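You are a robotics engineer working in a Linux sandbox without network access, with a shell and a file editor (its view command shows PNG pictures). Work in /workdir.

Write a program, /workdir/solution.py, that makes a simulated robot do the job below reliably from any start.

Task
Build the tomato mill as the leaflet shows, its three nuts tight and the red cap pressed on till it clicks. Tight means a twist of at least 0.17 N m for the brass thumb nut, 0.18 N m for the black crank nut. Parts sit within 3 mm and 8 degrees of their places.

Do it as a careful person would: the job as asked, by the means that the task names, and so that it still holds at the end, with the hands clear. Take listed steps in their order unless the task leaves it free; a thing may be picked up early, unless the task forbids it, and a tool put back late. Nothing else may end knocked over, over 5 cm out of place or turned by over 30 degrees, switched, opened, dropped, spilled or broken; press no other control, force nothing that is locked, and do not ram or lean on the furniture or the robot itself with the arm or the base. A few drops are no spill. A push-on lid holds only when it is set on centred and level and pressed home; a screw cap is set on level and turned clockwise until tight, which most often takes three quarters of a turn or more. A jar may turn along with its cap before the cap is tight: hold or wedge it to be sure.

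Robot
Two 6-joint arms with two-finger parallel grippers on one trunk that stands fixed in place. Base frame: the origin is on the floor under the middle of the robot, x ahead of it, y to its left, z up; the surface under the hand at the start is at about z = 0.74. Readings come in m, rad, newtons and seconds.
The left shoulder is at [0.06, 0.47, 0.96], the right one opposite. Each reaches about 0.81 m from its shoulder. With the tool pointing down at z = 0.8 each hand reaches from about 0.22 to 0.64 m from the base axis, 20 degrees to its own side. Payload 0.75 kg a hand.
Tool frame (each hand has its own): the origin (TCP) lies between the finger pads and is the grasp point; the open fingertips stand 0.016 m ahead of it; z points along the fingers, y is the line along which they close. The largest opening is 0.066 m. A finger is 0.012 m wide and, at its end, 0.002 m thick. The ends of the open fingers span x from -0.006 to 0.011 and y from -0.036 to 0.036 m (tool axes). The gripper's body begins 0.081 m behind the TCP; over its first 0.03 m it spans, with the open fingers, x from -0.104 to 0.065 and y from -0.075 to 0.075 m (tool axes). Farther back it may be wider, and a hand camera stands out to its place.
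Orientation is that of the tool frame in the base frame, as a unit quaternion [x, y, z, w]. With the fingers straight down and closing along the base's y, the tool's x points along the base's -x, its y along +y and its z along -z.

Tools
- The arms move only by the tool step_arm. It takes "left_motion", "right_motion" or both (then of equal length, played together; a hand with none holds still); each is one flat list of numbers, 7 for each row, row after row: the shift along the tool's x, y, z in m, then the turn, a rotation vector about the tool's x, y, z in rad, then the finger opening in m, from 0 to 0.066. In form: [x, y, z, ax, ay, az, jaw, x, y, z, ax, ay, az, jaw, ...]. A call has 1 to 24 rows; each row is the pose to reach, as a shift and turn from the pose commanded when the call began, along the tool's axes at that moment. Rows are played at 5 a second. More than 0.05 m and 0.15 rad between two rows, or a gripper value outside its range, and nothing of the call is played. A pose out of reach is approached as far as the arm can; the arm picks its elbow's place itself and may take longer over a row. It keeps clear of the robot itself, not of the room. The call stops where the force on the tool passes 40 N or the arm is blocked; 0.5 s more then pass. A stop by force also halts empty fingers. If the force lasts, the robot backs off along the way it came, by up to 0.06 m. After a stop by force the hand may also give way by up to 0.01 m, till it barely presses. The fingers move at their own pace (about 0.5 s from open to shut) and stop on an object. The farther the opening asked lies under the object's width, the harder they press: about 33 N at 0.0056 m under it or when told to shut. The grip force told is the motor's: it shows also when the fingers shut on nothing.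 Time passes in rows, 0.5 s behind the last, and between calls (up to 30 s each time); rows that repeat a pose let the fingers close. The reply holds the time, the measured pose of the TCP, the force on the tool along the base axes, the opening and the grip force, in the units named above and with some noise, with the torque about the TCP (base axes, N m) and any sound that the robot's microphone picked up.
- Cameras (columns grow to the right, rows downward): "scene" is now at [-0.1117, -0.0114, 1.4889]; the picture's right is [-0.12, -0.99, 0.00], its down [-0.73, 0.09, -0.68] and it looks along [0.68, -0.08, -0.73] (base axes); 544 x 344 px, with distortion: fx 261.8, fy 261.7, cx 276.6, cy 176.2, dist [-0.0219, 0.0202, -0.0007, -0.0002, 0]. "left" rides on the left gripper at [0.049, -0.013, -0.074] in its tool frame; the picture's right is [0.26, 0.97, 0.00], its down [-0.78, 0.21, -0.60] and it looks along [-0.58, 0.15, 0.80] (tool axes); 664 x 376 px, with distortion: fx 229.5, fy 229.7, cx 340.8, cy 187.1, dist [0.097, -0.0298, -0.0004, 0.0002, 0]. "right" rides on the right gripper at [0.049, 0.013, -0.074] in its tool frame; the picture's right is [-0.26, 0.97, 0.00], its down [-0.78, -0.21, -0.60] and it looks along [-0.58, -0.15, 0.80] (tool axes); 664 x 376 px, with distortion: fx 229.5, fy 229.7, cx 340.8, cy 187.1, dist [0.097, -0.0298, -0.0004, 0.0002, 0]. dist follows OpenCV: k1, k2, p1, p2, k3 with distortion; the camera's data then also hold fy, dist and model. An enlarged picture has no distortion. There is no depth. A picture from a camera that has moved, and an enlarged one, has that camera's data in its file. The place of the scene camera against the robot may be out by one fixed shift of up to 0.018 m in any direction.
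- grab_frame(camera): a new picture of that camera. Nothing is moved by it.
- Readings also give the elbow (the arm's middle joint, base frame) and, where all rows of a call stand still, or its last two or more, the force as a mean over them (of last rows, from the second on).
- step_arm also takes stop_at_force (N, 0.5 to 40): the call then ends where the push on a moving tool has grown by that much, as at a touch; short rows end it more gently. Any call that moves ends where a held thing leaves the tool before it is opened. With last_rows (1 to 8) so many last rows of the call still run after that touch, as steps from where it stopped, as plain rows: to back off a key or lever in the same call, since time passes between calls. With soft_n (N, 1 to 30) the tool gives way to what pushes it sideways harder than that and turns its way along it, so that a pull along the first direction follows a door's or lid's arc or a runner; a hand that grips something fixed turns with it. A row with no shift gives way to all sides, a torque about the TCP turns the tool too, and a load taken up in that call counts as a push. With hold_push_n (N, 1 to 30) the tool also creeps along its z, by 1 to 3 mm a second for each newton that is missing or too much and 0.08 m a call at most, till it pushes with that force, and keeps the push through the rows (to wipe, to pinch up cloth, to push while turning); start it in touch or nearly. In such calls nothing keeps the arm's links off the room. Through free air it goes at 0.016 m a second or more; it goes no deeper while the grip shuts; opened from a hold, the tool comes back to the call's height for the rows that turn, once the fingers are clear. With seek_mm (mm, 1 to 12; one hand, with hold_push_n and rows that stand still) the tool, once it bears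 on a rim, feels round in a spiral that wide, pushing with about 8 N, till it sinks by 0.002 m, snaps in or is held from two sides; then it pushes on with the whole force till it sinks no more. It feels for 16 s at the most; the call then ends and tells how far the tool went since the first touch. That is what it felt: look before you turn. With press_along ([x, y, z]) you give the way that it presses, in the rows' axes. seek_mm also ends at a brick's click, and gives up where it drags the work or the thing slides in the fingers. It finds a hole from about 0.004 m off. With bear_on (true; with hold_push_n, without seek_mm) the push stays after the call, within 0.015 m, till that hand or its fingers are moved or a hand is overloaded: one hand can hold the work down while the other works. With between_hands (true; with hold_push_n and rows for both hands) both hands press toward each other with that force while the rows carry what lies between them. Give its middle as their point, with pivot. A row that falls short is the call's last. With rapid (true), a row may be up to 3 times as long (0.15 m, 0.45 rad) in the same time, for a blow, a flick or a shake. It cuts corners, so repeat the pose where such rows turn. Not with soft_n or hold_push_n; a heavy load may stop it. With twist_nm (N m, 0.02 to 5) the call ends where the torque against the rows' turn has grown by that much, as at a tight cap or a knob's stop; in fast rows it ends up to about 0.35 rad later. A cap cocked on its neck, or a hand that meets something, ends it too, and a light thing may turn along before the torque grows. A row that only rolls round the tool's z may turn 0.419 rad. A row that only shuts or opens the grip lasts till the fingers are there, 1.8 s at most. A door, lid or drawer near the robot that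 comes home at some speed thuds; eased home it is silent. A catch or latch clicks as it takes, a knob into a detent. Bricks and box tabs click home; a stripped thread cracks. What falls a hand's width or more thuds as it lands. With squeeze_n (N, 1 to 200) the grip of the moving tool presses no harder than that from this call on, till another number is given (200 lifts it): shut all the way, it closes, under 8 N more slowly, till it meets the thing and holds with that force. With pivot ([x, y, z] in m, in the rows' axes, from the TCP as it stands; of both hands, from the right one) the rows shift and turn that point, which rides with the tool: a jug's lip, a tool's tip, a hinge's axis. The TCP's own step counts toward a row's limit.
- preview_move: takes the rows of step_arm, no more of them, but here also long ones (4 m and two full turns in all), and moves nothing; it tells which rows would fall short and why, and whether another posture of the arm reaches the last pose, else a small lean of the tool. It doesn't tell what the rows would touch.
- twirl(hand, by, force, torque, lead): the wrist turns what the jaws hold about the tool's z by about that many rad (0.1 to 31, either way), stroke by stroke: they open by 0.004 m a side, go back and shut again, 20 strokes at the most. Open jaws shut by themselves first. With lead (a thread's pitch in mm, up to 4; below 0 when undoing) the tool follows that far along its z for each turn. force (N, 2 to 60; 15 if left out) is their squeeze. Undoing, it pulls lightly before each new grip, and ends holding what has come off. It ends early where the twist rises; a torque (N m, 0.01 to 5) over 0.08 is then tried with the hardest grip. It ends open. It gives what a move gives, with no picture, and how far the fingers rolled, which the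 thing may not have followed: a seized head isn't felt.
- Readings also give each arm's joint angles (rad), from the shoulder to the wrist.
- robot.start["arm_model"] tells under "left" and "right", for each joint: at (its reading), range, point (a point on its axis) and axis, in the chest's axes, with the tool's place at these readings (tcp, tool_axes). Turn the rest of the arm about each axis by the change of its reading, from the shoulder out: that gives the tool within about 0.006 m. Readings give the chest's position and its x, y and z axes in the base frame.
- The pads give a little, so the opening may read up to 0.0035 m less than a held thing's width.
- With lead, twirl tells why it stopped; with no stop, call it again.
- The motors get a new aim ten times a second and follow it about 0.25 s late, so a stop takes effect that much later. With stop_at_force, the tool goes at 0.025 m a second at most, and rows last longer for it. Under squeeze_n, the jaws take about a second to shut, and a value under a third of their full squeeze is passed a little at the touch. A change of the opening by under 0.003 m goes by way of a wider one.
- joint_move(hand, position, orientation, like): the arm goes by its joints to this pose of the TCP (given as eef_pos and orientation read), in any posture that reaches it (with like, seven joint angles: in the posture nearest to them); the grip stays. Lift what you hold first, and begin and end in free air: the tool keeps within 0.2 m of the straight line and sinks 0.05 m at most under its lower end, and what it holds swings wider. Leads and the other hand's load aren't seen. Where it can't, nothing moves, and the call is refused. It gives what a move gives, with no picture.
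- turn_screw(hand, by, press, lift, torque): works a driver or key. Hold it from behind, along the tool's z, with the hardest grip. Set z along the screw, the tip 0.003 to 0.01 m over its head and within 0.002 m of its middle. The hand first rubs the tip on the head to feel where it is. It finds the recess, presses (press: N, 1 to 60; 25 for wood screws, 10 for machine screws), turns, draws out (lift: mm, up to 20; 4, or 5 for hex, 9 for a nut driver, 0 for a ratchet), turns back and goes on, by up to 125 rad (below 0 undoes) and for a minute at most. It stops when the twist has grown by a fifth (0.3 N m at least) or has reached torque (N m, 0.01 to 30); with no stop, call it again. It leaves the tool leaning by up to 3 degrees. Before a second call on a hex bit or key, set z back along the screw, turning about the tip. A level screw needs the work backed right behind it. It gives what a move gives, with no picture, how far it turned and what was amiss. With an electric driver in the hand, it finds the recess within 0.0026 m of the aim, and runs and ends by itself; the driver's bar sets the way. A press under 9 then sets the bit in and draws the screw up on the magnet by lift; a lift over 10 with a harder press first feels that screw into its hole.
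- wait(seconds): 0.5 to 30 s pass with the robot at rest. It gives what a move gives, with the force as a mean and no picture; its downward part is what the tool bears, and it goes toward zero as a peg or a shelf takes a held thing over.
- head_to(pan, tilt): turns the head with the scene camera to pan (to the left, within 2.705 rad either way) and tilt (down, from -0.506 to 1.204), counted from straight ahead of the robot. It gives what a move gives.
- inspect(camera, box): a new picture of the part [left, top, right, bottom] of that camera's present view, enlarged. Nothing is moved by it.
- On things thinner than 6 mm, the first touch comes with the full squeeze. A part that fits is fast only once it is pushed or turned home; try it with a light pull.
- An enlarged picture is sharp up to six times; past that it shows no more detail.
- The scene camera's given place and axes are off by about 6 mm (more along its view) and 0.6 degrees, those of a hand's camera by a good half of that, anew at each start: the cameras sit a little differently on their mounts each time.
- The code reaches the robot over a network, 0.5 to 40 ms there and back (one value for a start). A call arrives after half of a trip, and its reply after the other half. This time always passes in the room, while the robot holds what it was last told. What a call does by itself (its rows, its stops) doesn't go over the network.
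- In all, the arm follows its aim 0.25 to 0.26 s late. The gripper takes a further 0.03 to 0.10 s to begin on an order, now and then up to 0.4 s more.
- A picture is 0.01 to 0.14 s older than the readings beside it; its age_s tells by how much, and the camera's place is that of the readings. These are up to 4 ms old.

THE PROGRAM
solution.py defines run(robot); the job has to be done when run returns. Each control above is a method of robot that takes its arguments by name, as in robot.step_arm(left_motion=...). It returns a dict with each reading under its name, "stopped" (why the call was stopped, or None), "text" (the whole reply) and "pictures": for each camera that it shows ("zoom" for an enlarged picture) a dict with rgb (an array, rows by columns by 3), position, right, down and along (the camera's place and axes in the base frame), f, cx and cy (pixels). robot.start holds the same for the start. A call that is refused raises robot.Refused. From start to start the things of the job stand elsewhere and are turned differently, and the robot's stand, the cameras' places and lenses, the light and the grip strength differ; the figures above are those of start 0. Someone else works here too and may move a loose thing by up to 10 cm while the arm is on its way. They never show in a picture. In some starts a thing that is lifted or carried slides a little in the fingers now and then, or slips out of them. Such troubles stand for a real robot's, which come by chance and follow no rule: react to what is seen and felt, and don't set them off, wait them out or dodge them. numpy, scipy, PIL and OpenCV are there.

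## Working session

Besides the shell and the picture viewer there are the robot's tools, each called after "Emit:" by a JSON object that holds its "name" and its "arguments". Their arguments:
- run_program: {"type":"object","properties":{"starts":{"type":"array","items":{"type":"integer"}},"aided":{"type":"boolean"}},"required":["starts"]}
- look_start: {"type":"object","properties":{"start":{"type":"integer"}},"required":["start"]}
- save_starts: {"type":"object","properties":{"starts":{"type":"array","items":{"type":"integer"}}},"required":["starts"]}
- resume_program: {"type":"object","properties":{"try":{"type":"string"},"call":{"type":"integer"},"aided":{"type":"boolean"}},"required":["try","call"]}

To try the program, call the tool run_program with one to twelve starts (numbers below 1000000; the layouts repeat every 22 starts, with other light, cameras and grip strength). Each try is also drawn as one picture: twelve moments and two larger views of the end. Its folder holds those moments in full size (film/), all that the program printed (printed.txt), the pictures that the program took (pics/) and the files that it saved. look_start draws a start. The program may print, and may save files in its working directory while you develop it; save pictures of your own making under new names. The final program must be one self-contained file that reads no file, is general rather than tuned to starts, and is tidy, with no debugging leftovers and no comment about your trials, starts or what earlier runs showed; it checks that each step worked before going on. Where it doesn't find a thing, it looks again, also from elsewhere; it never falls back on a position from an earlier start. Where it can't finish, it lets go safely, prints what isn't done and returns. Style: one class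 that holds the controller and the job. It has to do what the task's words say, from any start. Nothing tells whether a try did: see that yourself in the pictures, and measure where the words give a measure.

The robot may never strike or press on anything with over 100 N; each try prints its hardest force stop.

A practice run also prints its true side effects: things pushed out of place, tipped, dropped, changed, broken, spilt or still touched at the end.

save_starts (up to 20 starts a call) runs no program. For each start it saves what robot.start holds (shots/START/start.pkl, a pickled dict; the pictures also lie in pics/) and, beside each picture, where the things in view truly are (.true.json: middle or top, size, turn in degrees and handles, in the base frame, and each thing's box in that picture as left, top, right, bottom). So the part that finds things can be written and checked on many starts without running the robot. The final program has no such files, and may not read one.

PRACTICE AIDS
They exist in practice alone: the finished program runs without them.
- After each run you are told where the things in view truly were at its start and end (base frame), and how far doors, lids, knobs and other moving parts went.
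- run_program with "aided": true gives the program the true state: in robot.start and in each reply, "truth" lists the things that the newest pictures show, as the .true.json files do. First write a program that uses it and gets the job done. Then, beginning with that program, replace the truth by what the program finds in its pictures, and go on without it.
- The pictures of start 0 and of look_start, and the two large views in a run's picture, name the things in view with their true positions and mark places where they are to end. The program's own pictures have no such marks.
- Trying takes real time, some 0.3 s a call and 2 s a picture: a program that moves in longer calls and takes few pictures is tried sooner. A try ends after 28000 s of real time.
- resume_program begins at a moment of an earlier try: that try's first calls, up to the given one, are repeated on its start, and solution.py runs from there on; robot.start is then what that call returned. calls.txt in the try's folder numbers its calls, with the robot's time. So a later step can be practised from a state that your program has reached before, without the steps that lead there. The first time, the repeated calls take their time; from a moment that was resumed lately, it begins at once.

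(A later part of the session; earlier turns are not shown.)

```bash
cd /workdir; cat src/a_geometry.py src/b_shapes.py
```

```text
"""Builds the tomato mill with two soft arms, guided by the head camera and the hand cameras.

All poses are 4 x 4 matrices in the base frame unless their name says otherwise. The head camera
finds the parts; every later picture refines one Kalman filter over the parts' poses and the
errors of the arms' readings. Each part is fetched by a planned grasp, measured in the fingers,
lowered into its seat and looked at again before the next step begins.
"""
from collections import namedtuple
from itertools import product
from types import SimpleNamespace

import cv2
import numpy as np
from scipy.spatial import ConvexHull
from scipy.spatial.transform import Rotation

MM = 0.001
TABLE = 0.74
X, Y, Z = np.eye(3)


# ---------------------------------------------------------------- poses

def rot_x(a):
    c, s = np.cos(a), np.sin(a)
    return np.array([[1.0, 0, 0], [0, c, -s], [0, s, c]])


def rot_y(a):
    c, s = np.cos(a), np.sin(a)
    return np.array([[c, 0, s], [0, 1.0, 0], [-s, 0, c]])


def rot_z(a):
    c, s = np.cos(a), np.sin(a)
    return np.array([[c, -s, 0], [s, c, 0], [0, 0, 1.0]])


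def rot(vector):
    return cv2.Rodrigues(np.array(vector, float))[0]


def rotvec(R):
    return Rotation.from_matrix(R).as_rotvec()


def pose(R=None, p=(0, 0, 0)):
    T = np.eye(4)
    if R is not None:
        T[:3, :3] = R
    T[:3, 3] = p
    return T


def shift(p):
    return pose(None, p)


def spin(a):
    return pose(rot_z(a))


def inv(T):
    return pose(T[:3, :3].T, -T[:3, :3].T @ T[:3, 3])


def apply(T, P):
    return np.asarray(P) @ T[:3, :3].T + T[:3, 3]


def norm(v):
    return np.linalg.norm(v, axis=-1)


def unit(v):
    return v / (norm(v)[..., None] + 1e-12)


def wrap(a, period=2 * np.pi):
    return (a + period / 2) % period - period / 2


def heading(v):
    return np.arctan2(v[1], v[0])


def angle(u, v):
    return np.arccos(np.clip(unit(u) @ unit(v), -1, 1))


def twist(A, B):
    """The shift of the origin and the turn that lead from pose A to pose B."""
    return np.r_[B[:3, 3] - A[:3, 3], rotvec(B[:3, :3] @ A[:3, :3].T)]


def nudged(T, x, pivot=None):
    """T shifted by x[:3] and turned by x[3:] about the pivot, which is its origin by default."""
    pivot = T[:3, 3] if pivot is None else pivot
    R = rot(x[3:])
    return pose(R, pivot + x[:3] - R @ pivot) @ T


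def lever(source, target):
    """Turns a small move about the point source into the same move about the point target."""
    A = np.eye(6)
    A[:3, 3:] = np.cross(np.eye(3), target - source).T
    return A


def gap_to_line(P, a, b):
    """How far the points P lie from the stretch between a and b."""
    t = np.clip(((P - a) * (b - a)).sum(axis=-1) / (norm(b - a) ** 2 + 1e-12), 0, 1)
    return norm(P - a - t[..., None] * (b - a))


def spread(*sigmas):
    """A covariance from six deviations: three in mm, three in degrees."""
    return np.diag(np.r_[np.array(sigmas[:3]) * MM, np.radians(sigmas[3:])] ** 2)


# ---------------------------------------------------------------- the arms

SIDE = {'left': -1.0, 'right': 1.0}
OTHER = {'left': 'right', 'right': 'left'}
UPPER_ARM, FOREARM, HAND = np.array([0.05955, 0, 0.3]), 0.3, 0.1997
STRAIGHT = heading(UPPER_ARM[::-2])
JOINT_LOW = np.array([-0.9, -1.6, STRAIGHT + 0.3, -2.2, 0.12, -2.95])
JOINT_HIGH = np.array([2.2, 1.22, 2.75, 2.2, 2.12, 2.95])
OPEN = 0.066


def shoulder(hand):
    return np.array([0.06, -0.47 * SIDE[hand], 0.96])


def chain(hand, q):
    """The tool's pose, and the axis and a point on the axis of each joint."""
    s, base = SIDE[hand], shoulder(hand)
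    waist = rot_z(s * q[0])
    elbow = base + waist @ rot_y(q[1]) @ UPPER_ARM
    forearm = waist @ rot_y(q[1] + q[2])
    wrist = elbow + forearm[:, 2] * FOREARM
    rolled = forearm @ rot_z(s * q[3])
    R = rolled @ rot_y(q[4]) @ rot_z(s * q[5])
    axes = np.array([s * Z, waist[:, 1], waist[:, 1], s * forearm[:, 2], rolled[:, 1], s * R[:, 2]])
    return pose(R, wrist + R[:, 2] * HAND), axes, np.array([base, base, elbow, wrist, wrist, wrist])


def forward(hand, q):
    return chain(hand, q)[0]


def jacobian(hand, q):
    T, axes, points = chain(hand, q)
    return np.vstack([np.cross(axes, T[:3, 3] - points).T, axes.T])


def inverse(hand, T):
    """The joint angles for one or many tool poses, with the elbow up; NaN where they lie out of reach."""
    s, upper = SIDE[hand], np.hypot(UPPER_ARM[0], UPPER_ARM[2])
    x, y, z = np.moveaxis(T[..., :3, 3] - T[..., :3, 2] * HAND - shoulder(hand), -1, 0)
    cosine = (x * x + y * y + z * z - upper ** 2 - FOREARM ** 2) / (2 * upper * FOREARM)
    bend, waist = np.arccos(np.where(np.abs(cosine) < 1, cosine, np.nan)), np.arctan2(y, x)
    lift = np.arctan2(np.hypot(x, y), z) - np.arctan2(FOREARM * np.sin(bend), upper + FOREARM * cosine)
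    cw, sw, cp, sp = np.cos(waist), np.sin(waist), np.cos(lift + bend), np.sin(lift + bend)
    forearm = np.stack([cw * cp, sw * cp, -sp, -sw, cw, 0 * cw, cw * sp, sw * sp, cp], axis=-1)
    M = forearm.reshape(*np.shape(x), 3, 3) @ T[..., :3, :3]
    return np.stack([s * waist, lift - STRAIGHT, bend + STRAIGHT, s * np.arctan2(M[..., 1, 2], M[..., 0, 2]),
                     np.arccos(np.clip(M[..., 2, 2], -1, 1)), s * np.arctan2(M[..., 2, 1], -M[..., 2, 0])], axis=-1)


def joint_loads(hand, q, force=np.zeros(3)):
    """The torques on the joints from the arm's own weight and from a force on the tool."""
    T, axes, points = chain(hand, q)
    places = np.array([0.35 * points[1] + 0.65 * points[2], (points[2] + points[3]) / 2,
                       apply(T, [-0.01, 0, -0.105]), T[:3, 3]])
    forces = np.array([-7.8 * Z, -7.4 * Z, -7.6 * Z, force])
    borne = np.arange(6)[:, None] <= np.array([1, 3, 5, 5])
    moments = np.cross(places - points[:, None], forces)
    return np.einsum('jkx,jx,jk->j', moments, axes, borne)


def pointing(hand, p, tilt=0.0, roll=0.0, lean=0.0):
    """A tool pose at p that points down, tilted away from the shoulder and leaning to one side."""
    s = SIDE[hand]
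    return pose(rot_z(heading(p - shoulder(hand))) @ rot_x(s * lean) @ rot_y(np.pi - tilt) @ rot_z(s * roll), p)


def camera_mount(hand):
    """The nominal pose of a hand's camera in its tool frame."""
    s = SIDE[hand]
    along = unit(np.array([-0.5770, -0.1528 * s, 0.8023]))
    down = unit(np.cross(along, [-0.2558 * s, 0.9667, 0]))
    return pose(np.c_[np.cross(down, along), down, along], [0.0485, 0.01285 * s, -0.0734])


# ---------------------------------------------------------------- shapes (built in mm, kept in m)

STUD, PIN = 93.7, 58.1
Shape = namedtuple('Shape', 'curves flanks cones blocks balls', defaults=([], [], [], [], []))


def join(*pieces):
    return Shape(*(sum(field, []) for field in zip(*pieces)))


def curve(points, closed=False):
    P = np.array(points, float) * MM
    if closed:
        P = np.vstack([P, P[:1]])
    return Shape(curves=[(P, np.r_[0, np.cumsum(norm(np.diff(P, axis=0)))])])


def circle(r, z, x=0.0):
    a = np.linspace(0, 2 * np.pi, 96, endpoint=False)
    return curve(np.c_[x + r * np.cos(a), r * np.sin(a), np.full(96, z)], True)


def lathe(profile, x=0.0, rims=(), flanks=()):
    """A body of revolution; rims: corners that show as circles; flanks: stretches with an outline."""
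    cones = [np.array([x, *a, *b]) * MM for a, b in zip(profile, profile[1:])]
    return join(Shape(cones=cones, flanks=[cones[i] for i in flanks]), *(circle(*profile[i], x) for i in rims))


def block(corners):
    planes = ConvexHull(np.array(corners, float) * MM).equations
    return Shape(blocks=[np.unique(planes.round(7), axis=0)])


def at_height(outline, z):
    return np.c_[outline, np.full(len(outline), z)]


def prism(outline, z0, z1, foot=False, uprights=False):
    low, top = at_height(outline, z0), at_height(outline, z1)
    return join(block(np.vstack([low, top])), curve(top, True), *[curve(low, True)] * foot,
                *[curve(ends) for ends in zip(low, top)] * uprights)


def oblong(x0, x1, half):
    return np.array([(x1, half), (x0, half), (x0, -half), (x1, -half)], float)


def rounded(x0, x1, half, r):
    return np.array([corner + r * np.array([np.cos(a), np.sin(a)])
                     for i, corner in enumerate(oblong(x0 + r, x1 - r, half - r))
                     for a in np.linspace(0, np.pi / 2, 7) + i * np.pi / 2])


def post(x):
    return lathe([(7.4, 13), (7.4, 135.2), (3, 135.2), (3, 157), (2, 158), (0, 158)], x, (1, 4), (0, 2))


def tab(s):
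    corners = np.array([(74, 11.9), (105.7, 11.9), (105.7, -11.9), (74, -11.9)]) * [s, 1]
    return join(block(np.vstack([at_height(corners, 63.3), at_height(corners, 65.8)])),
                curve(at_height(corners, 65.8)), circle(3.65, 65.8, STUD * s))


def blade(a):
    low = np.array([(12, 0, 0), (44.1, 0, 0)]) @ rot_z(a).T
    top = at_height(oblong(12, 44.3, 0.9), 20.3) @ rot_z(a + 0.368).T
    return join(block(np.vstack([low, top])), curve(top[[1, 0, 3, 2]]), curve([low[1], (top[0] + top[3]) / 2]))


def nut(r, top, height, knurl):
    return lathe([(0, 0), (8, 0), (8, knurl), (r, knurl), (r, height - 1), (top, height), (3.05, height), (0, height)],
                 rims=(1, 3, 5, 6), flanks=(1, 3))


def finger(s, opening):
    tip = np.array([(-1, 0.2, 16), (8.6, 0.2, 16), (8.6, 1.85, 16), (-1, 1.85, 16)])
    run = np.array([(-22.5, 6, -44), (20.8, 6, -44), (20.8, 27.8, -44), (-22.5, 27.8, -44)]) - tip
    bulge = np.array([(x, y, z) for x, z in ((21, -48), (28, -57), (30, -62), (29, -69), (20, -73)) for y in (0, 30)])
    body, bulge, edge = ((P + [0, opening / 2 / MM, 0]) * [1, s, 1] for P in (
        np.vstack([tip, tip + 1.4 * run]), bulge, np.vstack([tip[0] + 0.9 * run[0], tip[:3], tip[2] + 0.7 * run[2]])))
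    return join(block(body), block(bulge), curve(edge))


def fingers(opening):
    return join(finger(1, opening), finger(-1, opening))


SHAPES = {
    'stand': join(prism(rounded(-114.3, 114.3, 59.3, 24.9), 0, 13), post(STUD), post(-STUD),
                  lathe([(43.3, 13), (41.2, 17.5), (37.6, 13)], rims=(0, 1, 2))),
    'bowl': lathe([(0, 3.7), (32, 3.7), (48, 22), (57.4, 51.4), (61, 51.8), (52, 22), (33, 0)], rims=(1, 3, 4)),
    'hopper': join(tab(1), tab(-1),
                   lathe([(41.6, 0), (41.6, 2.9), (48.1, 2.9), (48.1, 10), (70.1, 65.8), (73.7, 65.8), (50.6, 10),
                          (50.6, 0), (41.6, 0)], rims=(1, 2, 4, 5), flanks=(5,))),
    'sieve': lathe([(46.9, 0), (46.9, 2.3), (8, 2.3), (8, 20), (3.6, 20), (0, 20)], rims=(1, 2, 3, 4), flanks=(2,)),
    'rotor': join(lathe([(0, 19), (12.6, 19), (12.6, 24), (5.4, 24), (5.4, 71.9), (0, 71.9)], 0, (2, 4), (1, 3)),
                  prism(oblong(-3.4, 3.4, 3.4), 71.9, 79.8, uprights=True),
                  lathe([(3, 79.8), (3, 91), (2, 92), (0, 92)], rims=(2,), flanks=(0,)),
                  *(blade(k * np.pi / 2) for k in range(4))),
    'bridge': join(prism(oblong(-105.7, 105.7, 11.9), 0, 9.2, foot=True, uprights=True),
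                   circle(5.9, 9.5), circle(3.4, 9.5, STUD), circle(3.4, 9.5, -STUD)),
    'crank': join(prism(rounded(-11.5, 67.8, 10, 7.6), 0, 8.8, foot=True),
                  curve(at_height(oblong(-3.8, 3.8, 3.8), 8.8), True),
                  lathe([(4.43, 8.8), (4.43, 45.6), (3.1, 45.6), (3.1, 53.9), (2.1, 54.9), (0, 54.9)],
                        PIN, (0, 1, 4), (0, 2))),
    'grip': lathe([(0, 0), (9.95, 0), (12.4, 9), (12.7, 18), (12.4, 27), (9.95, 36), (5.85, 36), (0, 36)],
                  rims=(1, 5, 6), flanks=(1, 2, 3, 4)),
    'brass': nut(12.6, 11.7, 13, 4.0),
    'black': nut(14.0, 13.5, 14, 4.0),
    'cap': lathe([(0, 0), (8.67, 0), (8.67, 12.85), (8, 14), (0, 14)], rims=(1, 2), flanks=(1,)),
}


def edges(shape, eye, spacing):
    """Points and tangents of a shape's edges and outlines, for an eye in the shape's frame."""
    curves = list(shape.curves)
    for x, r0, z0, r1, z1 in shape.flanks:
        cosine = (r0 + (r1 - r0) * (eye[2] - z0) / (z1 - z0)) / (np.hypot(eye[0] - x, eye[1]) + 1e-9)
        if abs(cosine) < 0.97:
            for a in np.arctan2(eye[1], eye[0] - x) + np.arccos(cosine) * np.array([1, -1]):
                ends = np.array([[x + r * np.cos(a), r * np.sin(a), z] for r, z in ((r0, z0), (r1, z1))])
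                curves.append((ends, np.array([0, np.hypot(r1 - r0, z1 - z0)])))
    points, tangents = [], []
    for P, run in curves:
        count = max(int(run[-1] / spacing), 12 if len(P) > 40 else 1)
        at = (np.arange(count) + 0.5) * run[-1] / count
        i = np.searchsorted(run, at) - 1
        tangents.append(unit(P[i + 1] - P[i]))
        points.append(P[i] + tangents[-1] * (at - run[i])[:, None])
    return np.vstack(points), np.vstack(tangents)


def hidden(shape, P, eye, slack):
    """Which of the points P the shape hides from the eye; a slack below 0 swells its blocks."""
    D = eye - P
    near = 0.8 * MM / norm(D)
    found = np.zeros(len(P), bool)
    with np.errstate(divide='ignore', invalid='ignore'):
        for x, r0, z0, r1, z1 in shape.cones:
            px, py = P[:, 0] - x, P[:, 1]
            if z0 == z1:
                t = (z0 - P[:, 2]) / D[:, 2]
                r = np.hypot(px + t * D[:, 0], py + t * D[:, 1])
                found |= (t > near) & (t < 1) & (r > min(r0, r1)) & (r < max(r0, r1))
                continue
            slope = (r1 - r0) / (z1 - z0)
            r, dr = r0 - 0.05 * MM + slope * (P[:, 2] - z0), slope * D[:, 2]
            a = D[:, 0] ** 2 + D[:, 1] ** 2 - dr ** 2
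            b = px * D[:, 0] + py * D[:, 1] - r * dr
            root = np.sqrt(b * b - a * (px * px + py * py - r * r))
            for t in ((-b - root) / a, (-b + root) / a):
                z = P[:, 2] + t * D[:, 2]
                found |= (t > near) & (t < 1) & (z > min(z0, z1)) & (z < max(z0, z1))
        for planes in shape.blocks:
            rate = D @ planes[:, :3].T
            t = -(P @ planes[:, :3].T + planes[:, 3] + slack) / rate
            enter, leave = np.where(rate < 0, t, 0).max(axis=1), np.where(rate >= 0, t, 1).min(axis=1)
            found |= np.maximum(enter, 0) < np.minimum(leave, 1)
    for balls in shape.balls:
        found |= np.any(gap_to_line(balls[:, None, :3], P, eye) < balls[:, 3:], axis=0)
    return found


def distance(shape, P):
    """How far the points P, in the shape's frame, lie from its surface."""
    least = np.full(len(P), np.inf)
    for x, r0, z0, r1, z1 in shape.cones:
        r, z, dr, dz = np.hypot(P[:, 0] - x, P[:, 1]) - r0, P[:, 2] - z0, r1 - r0, z1 - z0
        t = np.clip((r * dr + z * dz) / (dr * dr + dz * dz), 0, 1)
        least = np.minimum(least, np.hypot(r - t * dr, z - t * dz))
    for planes in shape.blocks:
        least = np.minimum(least, (P @ planes[:, :3].T + planes[:, 3]).max(axis=1))
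    return least
```

```bash
cd /workdir; cat src/c_vision.py src/d_grasps.py src/e_tables.py
```

```text
# ---------------------------------------------------------------- pictures
# A body is a pair of a shape and its pose. Screens are bodies that only hide others.

def make_picture(rgb, f, centre, eye):
    """An undistorted picture; eye is the camera's pose in the frame that bodies are given in."""
    log = np.log(cv2.GaussianBlur(rgb.astype(np.float32), (0, 0), 0.8) + 14)
    grey = log.mean(axis=2, keepdims=True)
    return SimpleNamespace(rgb=rgb, f=f, centre=np.array(centre), eye=eye, size=np.array(rgb.shape[1::-1]),
                           image=grey + 2.0 * cv2.GaussianBlur(log - grey, (0, 0), 0.7), half=None, field=None)


def halved(picture):
    if picture.half is None:
        picture.half = make_picture(cv2.pyrDown(picture.rgb), picture.f / 2, picture.centre / 2, None)
    picture.half.eye = picture.eye
    return picture.half


def project(picture, P):
    C = apply(inv(picture.eye), P)
    return picture.centre + picture.f * C[..., :2] / np.maximum(C[..., 2:], 1e-4), C[..., 2]


def on_plane(picture, uv, z):
    """Where the rays through the pixels uv meet the level plane at height z."""
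    ray = ((np.asarray(uv) - picture.centre) / picture.f) @ picture.eye[:3, :2].T + picture.eye[:3, 2]
    return picture.eye[:3, 3] + ray * (z - picture.eye[2, 3]) / np.minimum(ray[..., 2:], -1e-3)


def outline(picture, bodies, screens=(), pixels=5.0, margin=3):
    """The bodies' visible edge points: in space, in the picture, and their normals there."""
    eye, found = picture.eye[:3, 3], []
    for shape, T in bodies:
        local = apply(inv(T), eye)
        depth = max(0.05, min(norm(P[0] - local) for P, _ in shape.curves))
        P, tangent = edges(shape, local, pixels * depth / picture.f)
        found.append((apply(T, P), tangent @ T[:3, :3].T))
    P, tangent = (np.vstack(x) for x in zip(*found))
    uv, depth = project(picture, P)
    along = (project(picture, P + 1e-4 * tangent)[0] - uv) * depth[:, None] / (1e-4 * picture.f)
    keep = (depth > 0.02) & np.all((uv > margin) & (uv < picture.size - 1 - margin), axis=1) & (norm(along) > 0.25)
    for group, slack in ((bodies, 0.2 * MM), (screens, -1.0 * MM)):
        for shape, T in group:
            if keep.any():
                keep[keep] = ~hidden(shape, apply(inv(T), P[keep]), apply(inv(T), eye), slack)
    return P[keep], uv[keep], unit(along[keep])[:, ::-1] * [1, -1]


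def steps_across(picture, uv, normal, reach=7):
    """Strength and sub-pixel offset of the picture's edges along each normal."""
    s = np.arange(-reach - 2, reach + 3)
    line, side = uv[:, None] + s[:, None] * normal[:, None], (normal[:, ::-1] * [1, -1])[:, None]
    profile = sum(cv2.remap(picture.image, (line + k * side).astype(np.float32), None, cv2.INTER_LINEAR,
                            borderMode=cv2.BORDER_REPLICATE) for k in (-1.5, 0, 1.5)) / 3
    slope = norm(profile[:, 2:] - profile[:, :-2])
    a, b, c = slope[:, :-2], slope[:, 1:-1], slope[:, 2:]
    peak, strength = (b > a) & (b >= c), np.maximum(b - 0.035, 0)
    offset = s[2:-2] + np.where(peak, 0.5 * (a - c) / np.minimum(a - 2 * b + c, -1e-9), 0)
    return np.where(peak, strength / (strength + 0.1), 0), offset


Fit = namedtuple('Fit', 'move information share count')


def fit(pictures, bodies, pivot, prior, screens=(), reaches=(6, 4, 3, 2), start=np.zeros(6)):
    """Moves the bodies as one, about the pivot, till their edges meet those of the pictures.

    prior is the covariance of the move. share tells how many of the count edge points were met."""
    move, stiffness = np.array(start, float), np.linalg.inv(prior)
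    for reach in reaches:
        moved, terms = [(shape, nudged(T, move, pivot)) for shape, T in bodies], []
        scale = 2 ** max(0, int(np.ceil(np.log2(reach / 6))))
        for picture in pictures:
            for _ in range(scale.bit_length() - 1):
                picture = halved(picture)
            P, uv, normal = outline(picture, moved, screens)
            if len(P) >= 4:
                C = apply(inv(picture.eye), P)
                slope = np.c_[normal, -(normal * C[:, :2]).sum(1) / C[:, 2]] * (picture.f / C[:, 2:])
                slope = slope @ picture.eye[:3, :3].T
                terms.append((np.c_[slope, np.cross(P - pivot - move[:3], slope)], *steps_across(picture, uv, normal)))
        if not terms:
            if scale > 1:
                continue
            return Fit(np.zeros(6), np.zeros((6, 6)), 0.0, 0)
        J, strength, offset = (np.vstack(x) for x in zip(*terms))
        step, each = np.zeros(6), np.arange(len(J))
        for width in reach / scale * np.array([1.0, 0.8, 0.6, 0.5, 0.5]):
            miss = offset - (J @ step)[:, None]
            score = strength * np.exp(-0.5 * (miss / width) ** 2)
            best = each, score.argmax(axis=1)
            weight = score[best] / (1 + (miss[best] / width) ** 2)
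            information = J.T @ (J * weight[:, None])
            step = np.linalg.solve(information + stiffness, J.T @ (weight * offset[best]) - stiffness @ move)
        move = np.r_[move[:3] + step[:3], rotvec(rot(step[3:]) @ rot(move[3:]))]
    met = (np.abs(miss[best]) < np.maximum(1.2, 0.27 * MM * norm(J[:, :3]))) & (strength[best] > 0.2)
    return Fit(move, information, float(met.mean()), len(J))


def directions(picture):
    """The picture's edge directions as doubled angles, saturating with contrast."""
    if picture.field is None:
        gx, gy = (cv2.Sobel(picture.image, cv2.CV_32F, i, 1 - i, scale=0.25) for i in (1, 0))
        xx, yy, xy = (gx * gx).sum(2), (gy * gy).sum(2), (gx * gy).sum(2)
        picture.field = cv2.GaussianBlur(np.dstack([xx - yy, 2 * xy]) / (xx + yy + 0.15 ** 2)[..., None], (0, 0), 1.0)
    return picture.field


def doubled(normal):
    return np.c_[normal[:, 0] ** 2 - normal[:, 1] ** 2, 2 * normal[:, 0] * normal[:, 1]]


def agreement(picture, bodies, screens=()):
    """How well the picture's edges run along the bodies' outline, from -1 to 1."""
    _, uv, normal = outline(picture, bodies, screens, pixels=2.5)
    u, v = np.round(uv).astype(int).T
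    return float((directions(picture)[v, u] * doubled(normal)).sum() / max(len(uv), 8))


def slide(picture, bodies, reach, screens=(), count=3):
    """The best scores and shifts, in pixels and within reach, of the bodies' outline over the picture."""
    uv, scale = outline(picture, bodies, margin=-reach)[1], 1
    while len(uv) and np.ptp(uv, axis=0).max() / scale > 130 and scale < 4:
        picture, scale = halved(picture), 2 * scale
    reach = int(reach / scale) + 1
    _, uv, normal = outline(picture, bodies, screens, pixels=2.5, margin=-reach // 2)
    if len(uv) < 4:
        return []
    cell, pad = np.round(uv).astype(int), 2 * reach + 2
    low = cell.min(axis=0)
    template = np.zeros((*(np.ptp(cell, axis=0) + 1)[::-1], 2), np.float32)
    np.add.at(template, (cell[:, 1] - low[1], cell[:, 0] - low[0]), doubled(normal) / len(uv))
    u, v = low + pad - reach
    window = np.pad(directions(picture), ((pad, pad), (pad, pad), (0, 0)))[
        v:v + template.shape[0] + 2 * reach, u:u + template.shape[1] + 2 * reach]
    score = cv2.matchTemplate(window, template, cv2.TM_CCORR)
    v, u = np.nonzero(score >= cv2.dilate(score, np.ones((5, 5), np.uint8)))
    return [(score[v[i], u[i]], (np.array([u[i], v[i]]) - reach) * scale) for i in np.argsort(-score[v, u])[:count]]


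def surprise(found, prior):
    return found.move @ np.linalg.solve(prior, found.move)


def merit(found, prior):
    return found.share - 0.003 * surprise(found, prior)


def match(picture, bodies, pivot, prior, screens=(), count=3):
    """Like fit, but first searches the picture as far as the prior allows."""
    uv, depth = project(picture, pivot)
    gain = np.c_[np.eye(2), -(uv - picture.centre) / picture.f] @ picture.eye[:3, :3].T * picture.f / max(depth, 0.02)
    blur = gain @ prior[:3, :3] @ gain.T + np.eye(2)
    reach = min(3.0 * np.sqrt(np.linalg.eigvalsh(blur)[1]), 150)
    starts = [np.zeros(2)] + [by for _, by in slide(picture, bodies, int(reach), screens, count)] * bool(reach > 5)
    size = max(norm(apply(T, P) - pivot).max() for shape, T in bodies for P, _ in shape.curves)
    swing = 2.5 * np.sqrt(np.trace(prior[3:, 3:])) * size * picture.f / max(depth, 0.02)
    reaches = [(5, 4, 3, 2, 2)] + [(r, r / 2, r / 2, 6, 4, 3, 2, 2) for r in (12, 24, 48) if r < 1.5 * swing]
    fits = [fit([picture], bodies, pivot, prior, screens, steps, prior[:, :3] @ gain.T @ np.linalg.solve(blur, by))
            for by in starts for steps in reaches]
    return max(fits, key=lambda found: merit(found, prior))


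# ---------------------------------------------------------------- grasps

# pose: the tool in the part's frame; final: good enough to mount the part with, not just to move it.
Grasp = namedtuple('Grasp', 'pose width opening tilt final cost')
Transfer = namedtuple('Transfer', 'cost hand grasp turn')
TILTS = (0.0, 0.15, 0.3, 0.45, 0.6, 0.7, 0.8, 0.9, 1.0, 1.1, -0.2)
EASY_MARGINS = np.array([0.2, 0.2, 0.45, 0.5, 0.53, 0.6, 0.2, 0.2, 0.3, 0.5, 0.15, 0.6])
LEAST_MARGINS = np.tile([0.06, 0.02, 0.05, 0.1, 0.04, 0.08], 2)
STAND_OFF, LIFT = 0.055, 0.04


def pinch(point, azimuth, tilt, lean=0.0, depth=6.0, floor=1.5):
    """The tool's pose with its pads on a point (mm) at depth behind the tips, and the tips above floor."""
    R = rot_z(azimuth) @ rot_x(lean) @ rot_y(np.pi - tilt)
    p = np.array(point, float) - R @ [np.clip(8 * abs(tilt), 0, 3), 0, 16 - depth]
    lowest = min((p + R @ [x, 0, 16])[2] for x in (-1, 8.6))
    return pose(R, (p + max(0.0, floor - lowest) * Z) * MM)


def grasps(kind):
    """The ways to take a part that stands upright."""
    found = []

    def add(point, width, azimuths=(0.0,), steepest=0.8, room=18, cost=0.0, **how):
        for azimuth, tilt in product(azimuths, TILTS):
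            found.append(Grasp(pinch(rot_z(azimuth) @ point if 'lean' in how else point, azimuth, tilt, **how),
                               width * MM, (width + room) * MM, tilt, abs(tilt) <= steepest, cost + 1.5 * tilt ** 2))

    if kind == 'bowl':
        for s in (1, -1):
            add((0, 56.5 * s, 43), 4, room=26, lean=-0.29 * s, depth=8)
    elif kind == 'hopper':
        for s, azimuth in product((1, -1), (-0.6, -0.3, 0.0, 0.3, 0.6)):
            add((0, 68.2 * s, 56), 3, [azimuth], room=26, cost=azimuth ** 2, lean=-0.38 * s, depth=9)
    elif kind == 'sieve':
        add((0, 0, 13), 16, steepest=0.3, depth=7, floor=5)
    elif kind == 'rotor':
        add((0, 0, 60), 10.8, np.arange(6) * np.pi / 12, depth=9)
    elif kind == 'bridge':
        for x in (-40, 0, 25, 60):
            add((x, 0, 5), 24, cost=((x - 25) / 60) ** 2, depth=4)
        for lean in (-0.12, 0.12):
            add((0, 0, 7), 24, steepest=-1, cost=2.0, lean=lean, depth=4)
    elif kind == 'crank':
        add((24, 0, 5), 20, [np.pi], depth=4)
        add((28, 0, 5), 20, [0.0], cost=0.5, depth=4)
        add((PIN, 0, 32), 8.9, np.arange(24) * np.pi / 12, cost=2.0, depth=8)
    elif kind == 'grip':
        add((0, 0, 21), 25, depth=8)
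        add((0, 0, 29), 24, steepest=-1, cost=1.0, depth=5)
    elif kind == 'cap':
        add((0, 0, 8), 17.3, steepest=0.45, floor=2.5)
    else:
        add((0, 0, 8.8), 24.9 if kind == 'brass' else 27.5, steepest=0, floor=2.5)
    return found


def backed(T, far=STAND_OFF):
    """Where one or many tool poses are come to from: back along the fingers, or more steeply if they slant much."""
    back = -T[..., :3, 2]
    rise = np.clip((0.8 - back[..., 2:]) * 6, 0, 1.2) * (back[..., 2:] > 0.45)
    moved = np.array(T)
    moved[..., :3, 3] += far * unit(back + rise * Z)
    return moved


def finger_balls():
    """Balls (x, y, z, radius in mm) that fill one finger, counted from its pad."""
    balls = []
    for t, count in ((0.025, 3), (0.12, 3), (0.24, 3), (0.38, 3), (0.56, 3), (0.8, 3), (1.1, 2), (1.4, 2)):
        r = 0.8 + 10.1 * t
        balls += [(x, 1.0 + 15.9 * t, 16 - 60 * t, r) for x in np.linspace(r - 1 - 21.5 * t, 8.6 + 12.2 * t - r, count)]
    return np.array(balls)


FINGER_BALLS = finger_balls() * MM
BODY_BALLS = np.array([(x, y, -97, 16) for x in (-21, 6) for y in np.linspace(-61, 61, 7)]
                      + [(x, 0, z, 26) for x in (-42, -62, -82) for z in (-102, -130)]
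                      + [(46, y, z, 23) for y in (-16, 16) for z in (-90, -112)]
                      + [(0, 0, z, 42) for z in (-135, -165, -200)]) * MM
DECK = block([(x, y, z) for x in (-300, 175) for y in (-700, 700) for z in (0, 833)])


def nimbleness(radius):
    """The gaps round the fingertips' small balls count for more: they are led more closely."""
    return np.clip(6 * MM / radius, 1, 5)


def part_balls(shape):
    points = edges(shape, np.array([9.0, 0, 0]), 0.014)[0]
    return np.c_[points, np.full(len(points), 6 * MM)]


def posture_cost(q):
    """Grows as an arm stretches, folds, or nears a joint's limit or the wrist's singularity."""
    margins = np.concatenate([q - JOINT_LOW, JOINT_HIGH - q], axis=-1)
    cost = 2.0 * np.sum(np.clip(1 - margins / EASY_MARGINS, 0, 1) ** 2, axis=-1)
    cost += 0.15 * q[..., 3] ** 2 + 0.03 * q[..., 5] ** 2 + 6 * np.clip(2 - (margins / LEAST_MARGINS).min(axis=-1), 0, 1)
    return np.where(np.all(margins > LEAST_MARGINS, axis=-1), cost, np.inf)


def spine(kind, T):
    """The ends of the line along a part's footprint; the footprint lies within half_width of it."""
    kind = KINDS[kind]
    return [(T @ [kind.middle + s * (kind.radius - kind.half_width), 0, 0, 1])[..., :2] for s in (1, -1)]


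def middle_of(kind, T):
    return apply(T, [KINDS[kind].middle, 0, KINDS[kind].height / 2])


def girth(kind):
    return np.hypot(KINDS[kind].radius, KINDS[kind].height / 2)


def depth_doubt(kind, ray):
    """A part that is a little larger than its model looks nearer; ray leads from the camera to it."""
    along = np.r_[ray * (0.005 + 0.2 * MM / girth(kind)), 0, 0, 0]
    return np.outer(along, along)


def spins(period):
    """Turns about z in steps of period, or all round if that is 0."""
    return np.array([spin(a) for a in np.arange(0, 2 * np.pi - 1e-6, period or np.pi / 18)])


# ---------------------------------------------------------------- what is known beforehand

PARTS = {'stand': 'stand', 'bowl': 'bowl', 'hopper': 'hopper', 'sieve': 'sieve', 'rotor': 'rotor',
         'bridge': 'bridge', 'first brass nut': 'brass', 'second brass nut': 'brass', 'crank': 'crank',
         'black nut': 'black', 'grip': 'grip', 'cap': 'cap'}

# turn: the angle after which a part looks the same again, 0 for a round one; weight in N.
Kind = namedtuple('Kind', 'radius half_width height middle turn weight colour')
KINDS = {
    'stand': Kind(0.122, 0.068, 0.158, 0.0, np.pi, 0.0, 'green'),
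    'bowl': Kind(0.061, 0.061, 0.052, 0.0, 0.0, 2.0, 'red'),
    'hopper': Kind(0.107, 0.074, 0.066, 0.0, np.pi, 2.0, 'grey'),
    'sieve': Kind(0.047, 0.047, 0.020, 0.0, 0.0, 0.7, 'grey'),
    'rotor': Kind(0.045, 0.045, 0.092, 0.0, np.pi / 2, 0.8, 'grey'),
    'bridge': Kind(0.107, 0.014, 0.010, 0.0, np.pi, 1.0, 'green'),
    'crank': Kind(0.041, 0.011, 0.055, 0.028, 2 * np.pi, 0.5, 'green'),
    'grip': Kind(0.013, 0.013, 0.036, 0.0, 0.0, 0.1, 'brown'),
    'brass': Kind(0.013, 0.013, 0.013, 0.0, 0.0, 0.2, 'yellow'),
    'black': Kind(0.014, 0.014, 0.014, 0.0, 0.0, 0.1, 'black'),
    'cap': Kind(0.009, 0.009, 0.014, 0.0, 0.0, 0.05, 'red'),
}

# Ranges of redness, blueness and brightness, as logarithms against the table's wood.
COLOURS = {
    'green': ((-9, -0.25), (-9, 9), (-9, 9)),
    'red': ((0.36, 9), (-0.05, 9), (-9, 9)),
    'yellow': ((-0.1, 0.4), (-9, -0.38), (-9, 9)),
    'grey': ((-0.25, -0.02), (0.09, 9), (-0.9, 0.15)),
    'brown': ((0.1, 0.6), (-0.4, 0.2), (-9, -0.85)),
    'black': ((-0.25, 0.08), (0.05, 9), (-9, -0.65)),
    'white': ((-0.25, -0.04), (0.12, 9), (-0.35, 9)),
}
TABLE_AREA = np.array([[0.19, -0.72], [0.76, 0.68]])

# An arm's errors: joint offsets, joint flex per N m, shifts of its base and its tip, and a local rest.
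ERROR_GROUPS = (6, 12, 15, 18)
ARM_DOUBT = np.diag(np.r_[np.radians([1, 1, 1, 2.5, 2.5, 2.5]), np.radians([0, 0.15, 0.3, 0.6, 0.6, 0]), [2 * MM] * 6,
                          [1.0 * MM] * 3, np.radians([0.18] * 3)] ** 2)
POSTURE_SCALE = np.array([1.0, 1.0, 1.0, 0.7, 0.7, 0.4])
HEAD_DOUBT = spread(10, 10, 10, 0.7, 0.7, 0.7)

# How far beyond a joint's reading its aim must lie: per N m of load, at rest, and against the friction.
DRIVE = np.array([[-13, 0, 5], [-3, 0, 11], [-3, 0, 8], [-10, 0, 3], [-10, 0, 4], [-20, 0, 5]]) * 1e-3
DRIVE_DOUBT = np.array([[0, 1, 2], [1, 3, 3], [1, 3, 3], [3, 1, 2], [3, 2, 2], [0, 1, 2]]) * 1e-3
DRIVE_DRIFT = np.diag([0, 0.3e-3, 0.2e-3]) ** 2
DRIVE_NOISE = np.array([1.0, 1.2, 1.2, 3.0, 3.0, 2.0]) * 1e-3
FINE = np.array([0.3 * MM, 0.3 * MM, 0.6 * MM, 0.007, 0.007, 0.006])

# Where the right hand looks over the table from (the left one mirrors it): place, tilt, roll, lean.
SURVEY = [((0.28, -0.40, 1.03), 0.35, -0.4, 0.3), ((0.50, -0.36, 1.06), 0.1, -1.9, 0.0),
          ((0.56, -0.21, 1.08), 0.5, -2.6, 0.0), ((0.40, -0.20, 1.04), -0.1, -0.6, -0.4),
          ((0.32, -0.08, 1.04), 0.05, 0.9, 0.0), ((0.46, -0.04, 1.07), 0.5, 2.3, 0.2),
          ((0.34, -0.24, 1.06), 0.1, 0.3, 0.3)]
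PARKED = np.array([-0.05, -0.55, 2.1, 0.0, 1.55, 0.0])


SHAPE_DOUBT = spread(0.2, 0.2, 0.3, 0.2, 0.2, 0.2)
HELD_DOUBTS = [spread(0.7, 0.4, 0.5, 0.4, 0.6, 0.4), spread(2, 0.6, 2, 3, 5, 2), spread(6, 1, 6, 8, 15, 5)]
MILL_SLIP, CRANK_TURN = spread(4, 4, 0, 0, 0, 2.5), spread(0, 0, 0, 0, 0, 9)
PADS = np.array([0, 0, 9 * MM])
LEAST_SHARE, LEAST_SCORE = 0.5, 0.35
TOUCH, LEAD, WAIST_LEAD = 4.0, 0.011, 0.095
PITCH, TIGHT = 1.0 * MM, 0.26
ROLLS, NUT_OPENING, NUT_GRASP = np.linspace(-2.7, 2.7, 19), 0.038, 0.0205
RAISED = np.array([0, -0.08, 1.46, 0, 1.6, 0])

# Where each part goes, in mm: the part that it is placed by and its place on that one; the heights above that
# place at which it is clear of the mill, first meets something and counts as in; the points that have to mate.
Seat = namedtuple('Seat', 'support place clear entry floor points')
CENTRE, HOLES = [(0, 0, 0)], np.array([(STUD, 0, 0), (-STUD, 0, 0)])
SEATS = {
    'bowl': Seat('stand', (0, 0, 13), 50, 5, 2.5, CENTRE),
    'hopper': Seat('stand', (0, 0, 71.9), 60, 22.8, 3, HOLES + (0, 0, 63.3)),
    'sieve': Seat('hopper', (0, 0, 2.9), 85, 9, 2.5, CENTRE),
    'rotor': Seat('sieve', (0, 0, 4.3), 85, 16, 2.5, CENTRE),
    'bridge': Seat('stand', (0, 0, 138.1), 55, 19.9, 3, HOLES),
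    'first brass nut': Seat('stand', (STUD, 0, 147.7), 35, 10.3, 8.3, CENTRE),
    'second brass nut': Seat('stand', (-STUD, 0, 147.7), 35, 10.3, 8.3, CENTRE),
    'crank': Seat('rotor', (0, 0, 71.9), 45, 20.1, 2.5, CENTRE),
    'black nut': Seat('rotor', (0, 0, 80.7), 35, 11.3, 9.3, CENTRE),
    'grip': Seat('crank', (PIN, 0, 8.8), 65, 46.1, 2.5, CENTRE),
    'cap': Seat('crank', (PIN, 0, 45.6), 30, 9.3, 7.5, CENTRE),
}


def built_place(name):
    """Where a part belongs in the stand's frame, with the crank along its x."""
    return np.array(SEATS[name].place) * MM + built_place(SEATS[name].support) if name in SEATS else np.zeros(3)


def workability(sites):
    """The reach that is to spare, for one or many poses of the stand.

    Each nut needs one arm straight above it, and the other arm has to get at the crank."""
    ranges = np.array([[norm((sites @ [x * MM, 0, 0, 1])[..., :2] - shoulder(hand)[:2]) for hand in SIDE]
                       for x in (0, STUD, -STUD)])
    return np.minimum(0.552 - ranges.min(axis=1).max(axis=0), 0.70 - ranges[0].max(axis=0))
```

```bash
cd /workdir; cat src/f_find.py src/g_class.py
```

```text
# ---------------------------------------------------------------- finding things on the table

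def ground(picture, stride=1):
    """The point of the table's plane behind each pixel."""
    v, u = np.indices(picture.size[::-1])[:, ::stride, ::stride]
    return on_plane(picture, np.dstack([u, v]), TABLE)


def over_table(P):
    return np.all((P[..., :2] > TABLE_AREA[0]) & (P[..., :2] < TABLE_AREA[1]), axis=-1)


def covered(picture, bodies):
    """The pixels in and right beside the bodies."""
    P = ground(picture, 3)
    mask = np.zeros(P.shape[:2], bool)
    for shape, T in bodies:
        mask |= hidden(shape, apply(inv(T), P.reshape(-1, 3) - MM * Z), apply(inv(T), picture.eye[:3, 3]),
                       -MM).reshape(mask.shape)
    mask = cv2.dilate(mask.astype(np.uint8), np.ones((3, 3), np.uint8))
    return cv2.resize(mask, None, fx=3, fy=3, interpolation=cv2.INTER_NEAREST)[:picture.size[1], :picture.size[0]] > 0


def sort_colours(picture):
    """Gives a picture a mask for each colour, and one of the table's pixels that nothing known explains."""
    picture.unexplained = over_table(ground(picture)) & ~covered(picture, picture.screens)
    log = np.log(cv2.GaussianBlur(picture.rgb.astype(np.float32), (0, 0), 1.0) + 8)
    log -= np.median(log[picture.unexplained], axis=0) if picture.unexplained.any() else 0
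    tints = (log[..., 0] - log[..., 1], log[..., 2] - log[..., 1], log[..., 1])
    picture.colours = {name: np.all([(low < tint) & (tint < high) for tint, (low, high) in zip(tints, ranges)], axis=0)
                       for name, ranges in COLOURS.items()}


def patches(pictures, kind):
    """Places where a part's colour gathers, the strongest first."""
    found = []
    for picture in pictures:
        scale = picture.f / project(picture, on_plane(picture, picture.size / 2, TABLE))[1]
        mask = (picture.colours[kind.colour] & picture.unexplained).astype(np.float32)
        width = max(1.5, 0.22 * kind.radius * scale)
        density, around = (cv2.GaussianBlur(cv2.pyrDown(mask), (0, 0), k * width) for k in (1, 2.5))
        density -= around * (2.0 if kind.radius < 0.02 else 0.0)
        for v, u in np.argwhere((density > 0.025) & (density >= cv2.dilate(density, np.ones((5, 5), np.uint8)))):
            uv = 2.0 * np.array([u, v])
            room = min(*uv, *(picture.size - uv)) / (kind.radius * scale + 10)
            found.append((density[v, u] * min(room, 1), picture, on_plane(picture, uv, TABLE + 0.015)))
    return sorted(found, key=lambda patch: -patch[0])


def sweep(picture, shape, kind, point, rest):
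    """The best pose near a point, and its score, for a part that lies on the table in the given way."""
    period = kind.turn if rest[2, 2] > 0.99 else 2 * np.pi
    best = 0.0, None
    reach = int((0.6 * kind.radius + 0.5 * min(kind.height, 0.05) + 0.006) * picture.f / project(picture, point)[1])
    for yaw in np.arange(0, period, 0.12 if kind.radius > 0.1 else 0.2) if period else [0.0]:
        T = shift([*point[:2], TABLE]) @ spin(yaw) @ rest @ shift(-kind.middle * X)
        for score, by in slide(picture, [(shape, T)], min(reach, 120), picture.screens, 1):
            if score > best[0]:
                middle = np.r_[point[:2], TABLE + kind.height / 3]
                best = score, shift(on_plane(picture, project(picture, middle)[0] + by, middle[2]) - middle) @ T
    return best


def spot(pictures, name, rest=np.eye(4)):
    """Looks for a kind of part in colour-sorted pictures; gives its pose, the picture and a score, or None."""
    shape, kind = SHAPES[name], KINDS[name]
    tried, best = [], None
    for _, picture, point in patches(pictures, kind):
        if len(tried) == 10 or any(norm(point - other) < 0.4 * kind.radius + 0.004 for other in tried):
            continue
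        tried.append(point)
        T = sweep(picture, shape, kind, point, rest)[1]
        if T is None:
            continue
        for prior in spread(8, 8, 0.3, 0.3, 0.3, 6), spread(3, 3, 0.3, 0.3, 0.3, 3):
            T = max((nudged(T, np.r_[0, 0, 0, 0, 0, a]) for a in np.arange(-16, 17) * 0.035 if kind.turn or not a),
                    key=lambda turned: agreement(picture, [(shape, turned)], picture.screens))
            T = nudged(T, match(picture, [(shape, T)], T[:3, 3], prior, picture.screens, 1).move)
        score = agreement(picture, [(shape, T)], picture.screens)
        whole = len(outline(picture, [(shape, T)], margin=-1000)[0])
        score *= min(1.0, 1.3 * len(outline(picture, [(shape, T)], picture.screens)[0]) / max(whole, 1))
        if best is None or score > best[2]:
            best = T, picture, score
        if score > 0.5:
            break
    return best


def leaflet_block(picture):
    """The standing leaflet as an obstacle: a slab behind the lower edge of the white patch at the back."""
    P = ground(picture)
    white = picture.colours['white'] & (P[..., 0] > 0.62) & (P[..., 0] < 1.1) & (np.abs(P[..., 1]) < 0.75)
    white = cv2.morphologyEx(white.astype(np.uint8), cv2.MORPH_CLOSE, np.ones((5, 5), np.uint8))
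    count, labels, stats, _ = cv2.connectedComponentsWithStats(cv2.morphologyEx(white, cv2.MORPH_OPEN, np.ones((7, 7))))
    ends = np.array([[0.71, -0.7], [0.71, 0.7]])
    if count > 1:
        sheet = labels == 1 + stats[1:, cv2.CC_STAT_AREA].argmax()
        hull = cv2.convexHull(P[sheet][:, :2].astype(np.float32))[:, 0]
        hull = cv2.approxPolyDP(hull, 0.012, True)[:, 0]
        sides = [np.array(side) for side in zip(hull, np.roll(hull, 1, axis=0)) if abs(side[0][1] - side[1][1]) > 0.2]
        ends = min(sides, key=lambda side: side[:, 0].mean(), default=ends)
    along = unit(ends[1] - ends[0])
    ends = ends + np.outer([-0.02, 0.02], along)
    corners = np.vstack([ends - [0.005, 0], ends + [0.1, 0]]) / MM
    return block(np.vstack([at_height(corners, TABLE / MM), at_height(corners + [50, 0], TABLE / MM + 280)]))


# ---------------------------------------------------------------- the controller and the job

class Trouble(Exception):
    """A step did not go as it should."""


class Astray(Trouble):
    """A part is not where it was thought to be."""

    def __init__(self, part, how):
        super().__init__('the %s %s' % (part.name, how))
        self.part = part


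class MillBuilder:
    """Drives the arms, keeps the estimate of the scene, and builds the mill step by step."""

    def __init__(self, robot):
        self.robot = robot
        self.covariance = np.zeros((0, 0))
        self.head = SimpleNamespace(error=np.zeros(6), slot=self.new_slot(HEAD_DOUBT))
        self.arms = {hand: SimpleNamespace(
            q=None, aim=None, jaw=OPEN, opening=OPEN, force=None, twist=None, held=None,
            mount=camera_mount(hand), error=np.zeros(len(ARM_DOUBT)), slot=self.new_slot(ARM_DOUBT),
            looked_from=np.zeros(6), drive=DRIVE.copy(),
            drive_doubt=np.array([np.diag(row ** 2) for row in DRIVE_DOUBT]))
            for hand in SIDE}
        self.parts = {name: SimpleNamespace(
            name=name, kind=kind, shape=SHAPES[kind], pose=None, slot=self.new_slot(np.eye(6)),
            hand=None, in_hand=None, source=None, fitter=None, mounted=False, visited=[])
            for name, kind in PARTS.items()}
        self.furniture, self.overview, self.worker = [DECK], None, 'right'
        self.lenses = robot.start['pictures']
        self.read(robot.start)
        for arm in self.arms.values():
            arm.aim = arm.q

    # ------------------------------------------------------------ the estimate

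    def new_slot(self, doubt):
        first = len(self.covariance)
        self.covariance = np.pad(self.covariance, (0, len(doubt)))
        self.covariance[first:, first:] = doubt
        return slice(first, first + len(doubt))

    def forget(self, slot, doubt):
        self.covariance[slot], self.covariance[:, slot] = 0, 0
        self.covariance[slot, slot] = doubt

    def read(self, reply):
        """Takes in a reply's readings; the tool's pose is told more finely than the joint angles."""
        weights = np.array([6, 6, 6, 1, 1, 1.0])
        for hand, arm in self.arms.items():
            q = np.delete(np.array(reply[hand + '_joint angles']), 2)
            told = pose(Rotation.from_quat(reply[hand + '_orientation']).as_matrix(), reply[hand + '_eef_pos'])
            J = jacobian(hand, q) * weights[:, None]
            arm.q = q + np.linalg.solve(J.T @ J + np.eye(6), J.T @ (weights * twist(forward(hand, q), told)))
            arm.opening, arm.force = reply[hand + '_opening'], np.array(reply[hand + '_contact_force'])
            arm.twist = -told[:3, 2] @ reply[hand + '_ft_torque']
        self.carry()
        return reply

    def carry(self):
        """Lets the held parts follow their hands."""
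        for hand, arm in self.arms.items():
            if arm.held:
                arm.held.pose = self.tool(hand) @ arm.held.in_hand

    def loads(self, hand, q, push=np.zeros(3)):
        held = self.arms[hand].held
        return joint_loads(hand, q, -push - (KINDS[held.kind].weight * Z if held else 0))

    def tool(self, hand, q=None):
        """The true pose of the tool at the joint readings q, or as it stands."""
        arm = self.arms[hand]
        q = arm.q if q is None else q
        offsets, flex, base, tip, local = np.split(arm.error, ERROR_GROUPS)
        return nudged(shift(base) @ forward(hand, q + offsets + flex * self.loads(hand, q)) @ shift(tip), local)

    def joints(self, hand, T):
        """The joint readings at which the tool truly has the pose T; None if it cannot get there."""
        offsets, flex, base, tip, local = np.split(self.arms[hand].error, ERROR_GROUPS)
        true = inverse(hand, shift(-base) @ nudged(T, -local) @ shift(-tip))
        if np.isnan(true).any():
            return None
        q = true - offsets - flex * self.loads(hand, true - offsets)
        q = true - offsets - flex * self.loads(hand, q)
        q[5] = wrap(q[5])
        return q if np.all((q > JOINT_LOW) & (q < JOINT_HIGH)) else None

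    def snap(self, camera, point=None, radius=None):
        """A picture, of the whole view or enlarged about a point of the room."""
        native = self.lenses[camera]
        size = np.array(native['rgb'].shape[1::-1])
        middle, half = size / 2, size / 2
        if point is not None:
            seen = apply(inv(self.head.pose if camera == 'scene' else self.tool(camera) @ self.arms[camera].mount),
                         point)
            depth = max(seen[2], 0.03)
            slope = np.clip(seen[:2] / depth, -1.4, 1.4)
            slope *= 1 + native['dist'][0] * (slope @ slope) + native['dist'][1] * (slope @ slope) ** 2
            half = size / size[1] * np.clip(native['f'] * radius / depth, size[1] / 12, size[1] / 2)
            middle = np.clip(native['f'] * slope + [native['cx'], native['cy']], half, size - half)
        box = [int(round(value)) for value in (*(middle - half), *(middle + half))]
        shot = self.robot.inspect(camera=camera, box=box)['pictures']['zoom']
        picture = make_picture(shot['rgb'], shot['f'], (shot['cx'], shot['cy']), None)
        picture.camera, picture.arms = camera, {hand: (arm.q, arm.opening) for hand, arm in self.arms.items()}
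        if camera == 'scene':
            axes = Rotation.from_matrix(np.c_[shot['right'], shot['down'], shot['along']]).as_matrix()
            self.head.pose = picture.told = pose(axes, shot['position'])
        return self.placed(picture)

    def placed(self, picture):
        """Gives a picture its camera's pose and its screens as they are estimated now."""
        picture.screens = []
        for hand, (q, opening) in picture.arms.items():
            picture.screens.append((fingers(opening), self.tool(hand, q)))
            if hand == picture.camera:
                picture.eye = self.tool(hand, q) @ self.arms[hand].mount
            else:
                picture.screens.append((Shape(balls=[self.balls(hand, q, opening)[2 * len(FINGER_BALLS):]]), np.eye(4)))
        if picture.camera == 'scene':
            picture.eye = nudged(picture.told, self.head.error)
        return picture

    def arm_columns(self, hand, q, pivot):
        """How each error of an arm moves its tool about the pivot."""
        # What the model of the arm leaves unexplained holds only near the posture in which it was seen.
        arm = self.arms[hand]
        local, kept = slice(arm.slot.stop - 6, arm.slot.stop), np.exp(-norm((q - arm.looked_from) * POSTURE_SCALE))
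        arm.looked_from = q
        arm.error[-6:] *= kept
        self.covariance[local] *= kept
        self.covariance[:, local] *= kept
        self.covariance[local, local] += (1 - kept ** 2) * ARM_DOUBT[-6:, -6:]
        self.carry()
        T, J = self.tool(hand, q), jacobian(hand, q + arm.error[:6])
        return lever(T[:3, 3], pivot) @ np.c_[J, J * self.loads(hand, q), np.eye(6, 3), np.eye(6, 3) @ T[:3, :3], np.eye(6)]

    def sensitivity(self, picture, pivot, part=None):
        """How each error of the estimate moves a part, about the pivot, against a picture's camera.

        A held part's own error is a move about the pads, in the tool's axes."""
        H = np.zeros((6, len(self.covariance)))
        if part and part.hand:
            H[:, self.arms[part.hand].slot] = self.arm_columns(part.hand, picture.arms[part.hand][0], pivot)
            T = self.tool(part.hand)
            H[:, part.slot] = lever(apply(T, PADS), pivot) @ np.kron(np.eye(2), T[:3, :3])
        elif part:
            H[:, part.slot] = lever(part.pose[:3, 3], pivot)
        if picture.camera == 'scene':
            H[:, self.head.slot] = -lever(picture.eye[:3, 3], pivot)
        else:
            H[:, self.arms[picture.camera].slot] -= self.arm_columns(picture.camera, picture.arms[picture.camera][0], pivot)
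            self.placed(picture)
        return H

    def absorb(self, H, prior, found):
        """The Kalman update for a fit that was made with this prior."""
        gain = self.covariance @ H.T @ np.linalg.inv(prior)
        self.covariance -= gain @ (prior - np.linalg.inv(np.linalg.inv(prior) + found.information)) @ gain.T
        self.covariance = (self.covariance + self.covariance.T) / 2
        change = gain @ found.move
        for owner in (self.head, *self.arms.values()):
            owner.error += change[owner.slot]
        for part in self.parts.values():
            if part.hand:
                part.in_hand = nudged(part.in_hand, change[part.slot], PADS)
            elif part.pose is not None:
                part.pose = nudged(part.pose, change[part.slot])
        self.carry()

    def lying(self):
        """The parts whose place is known and that no hand holds."""
        return [part for part in self.parts.values() if part.pose is not None and not part.hand]
```

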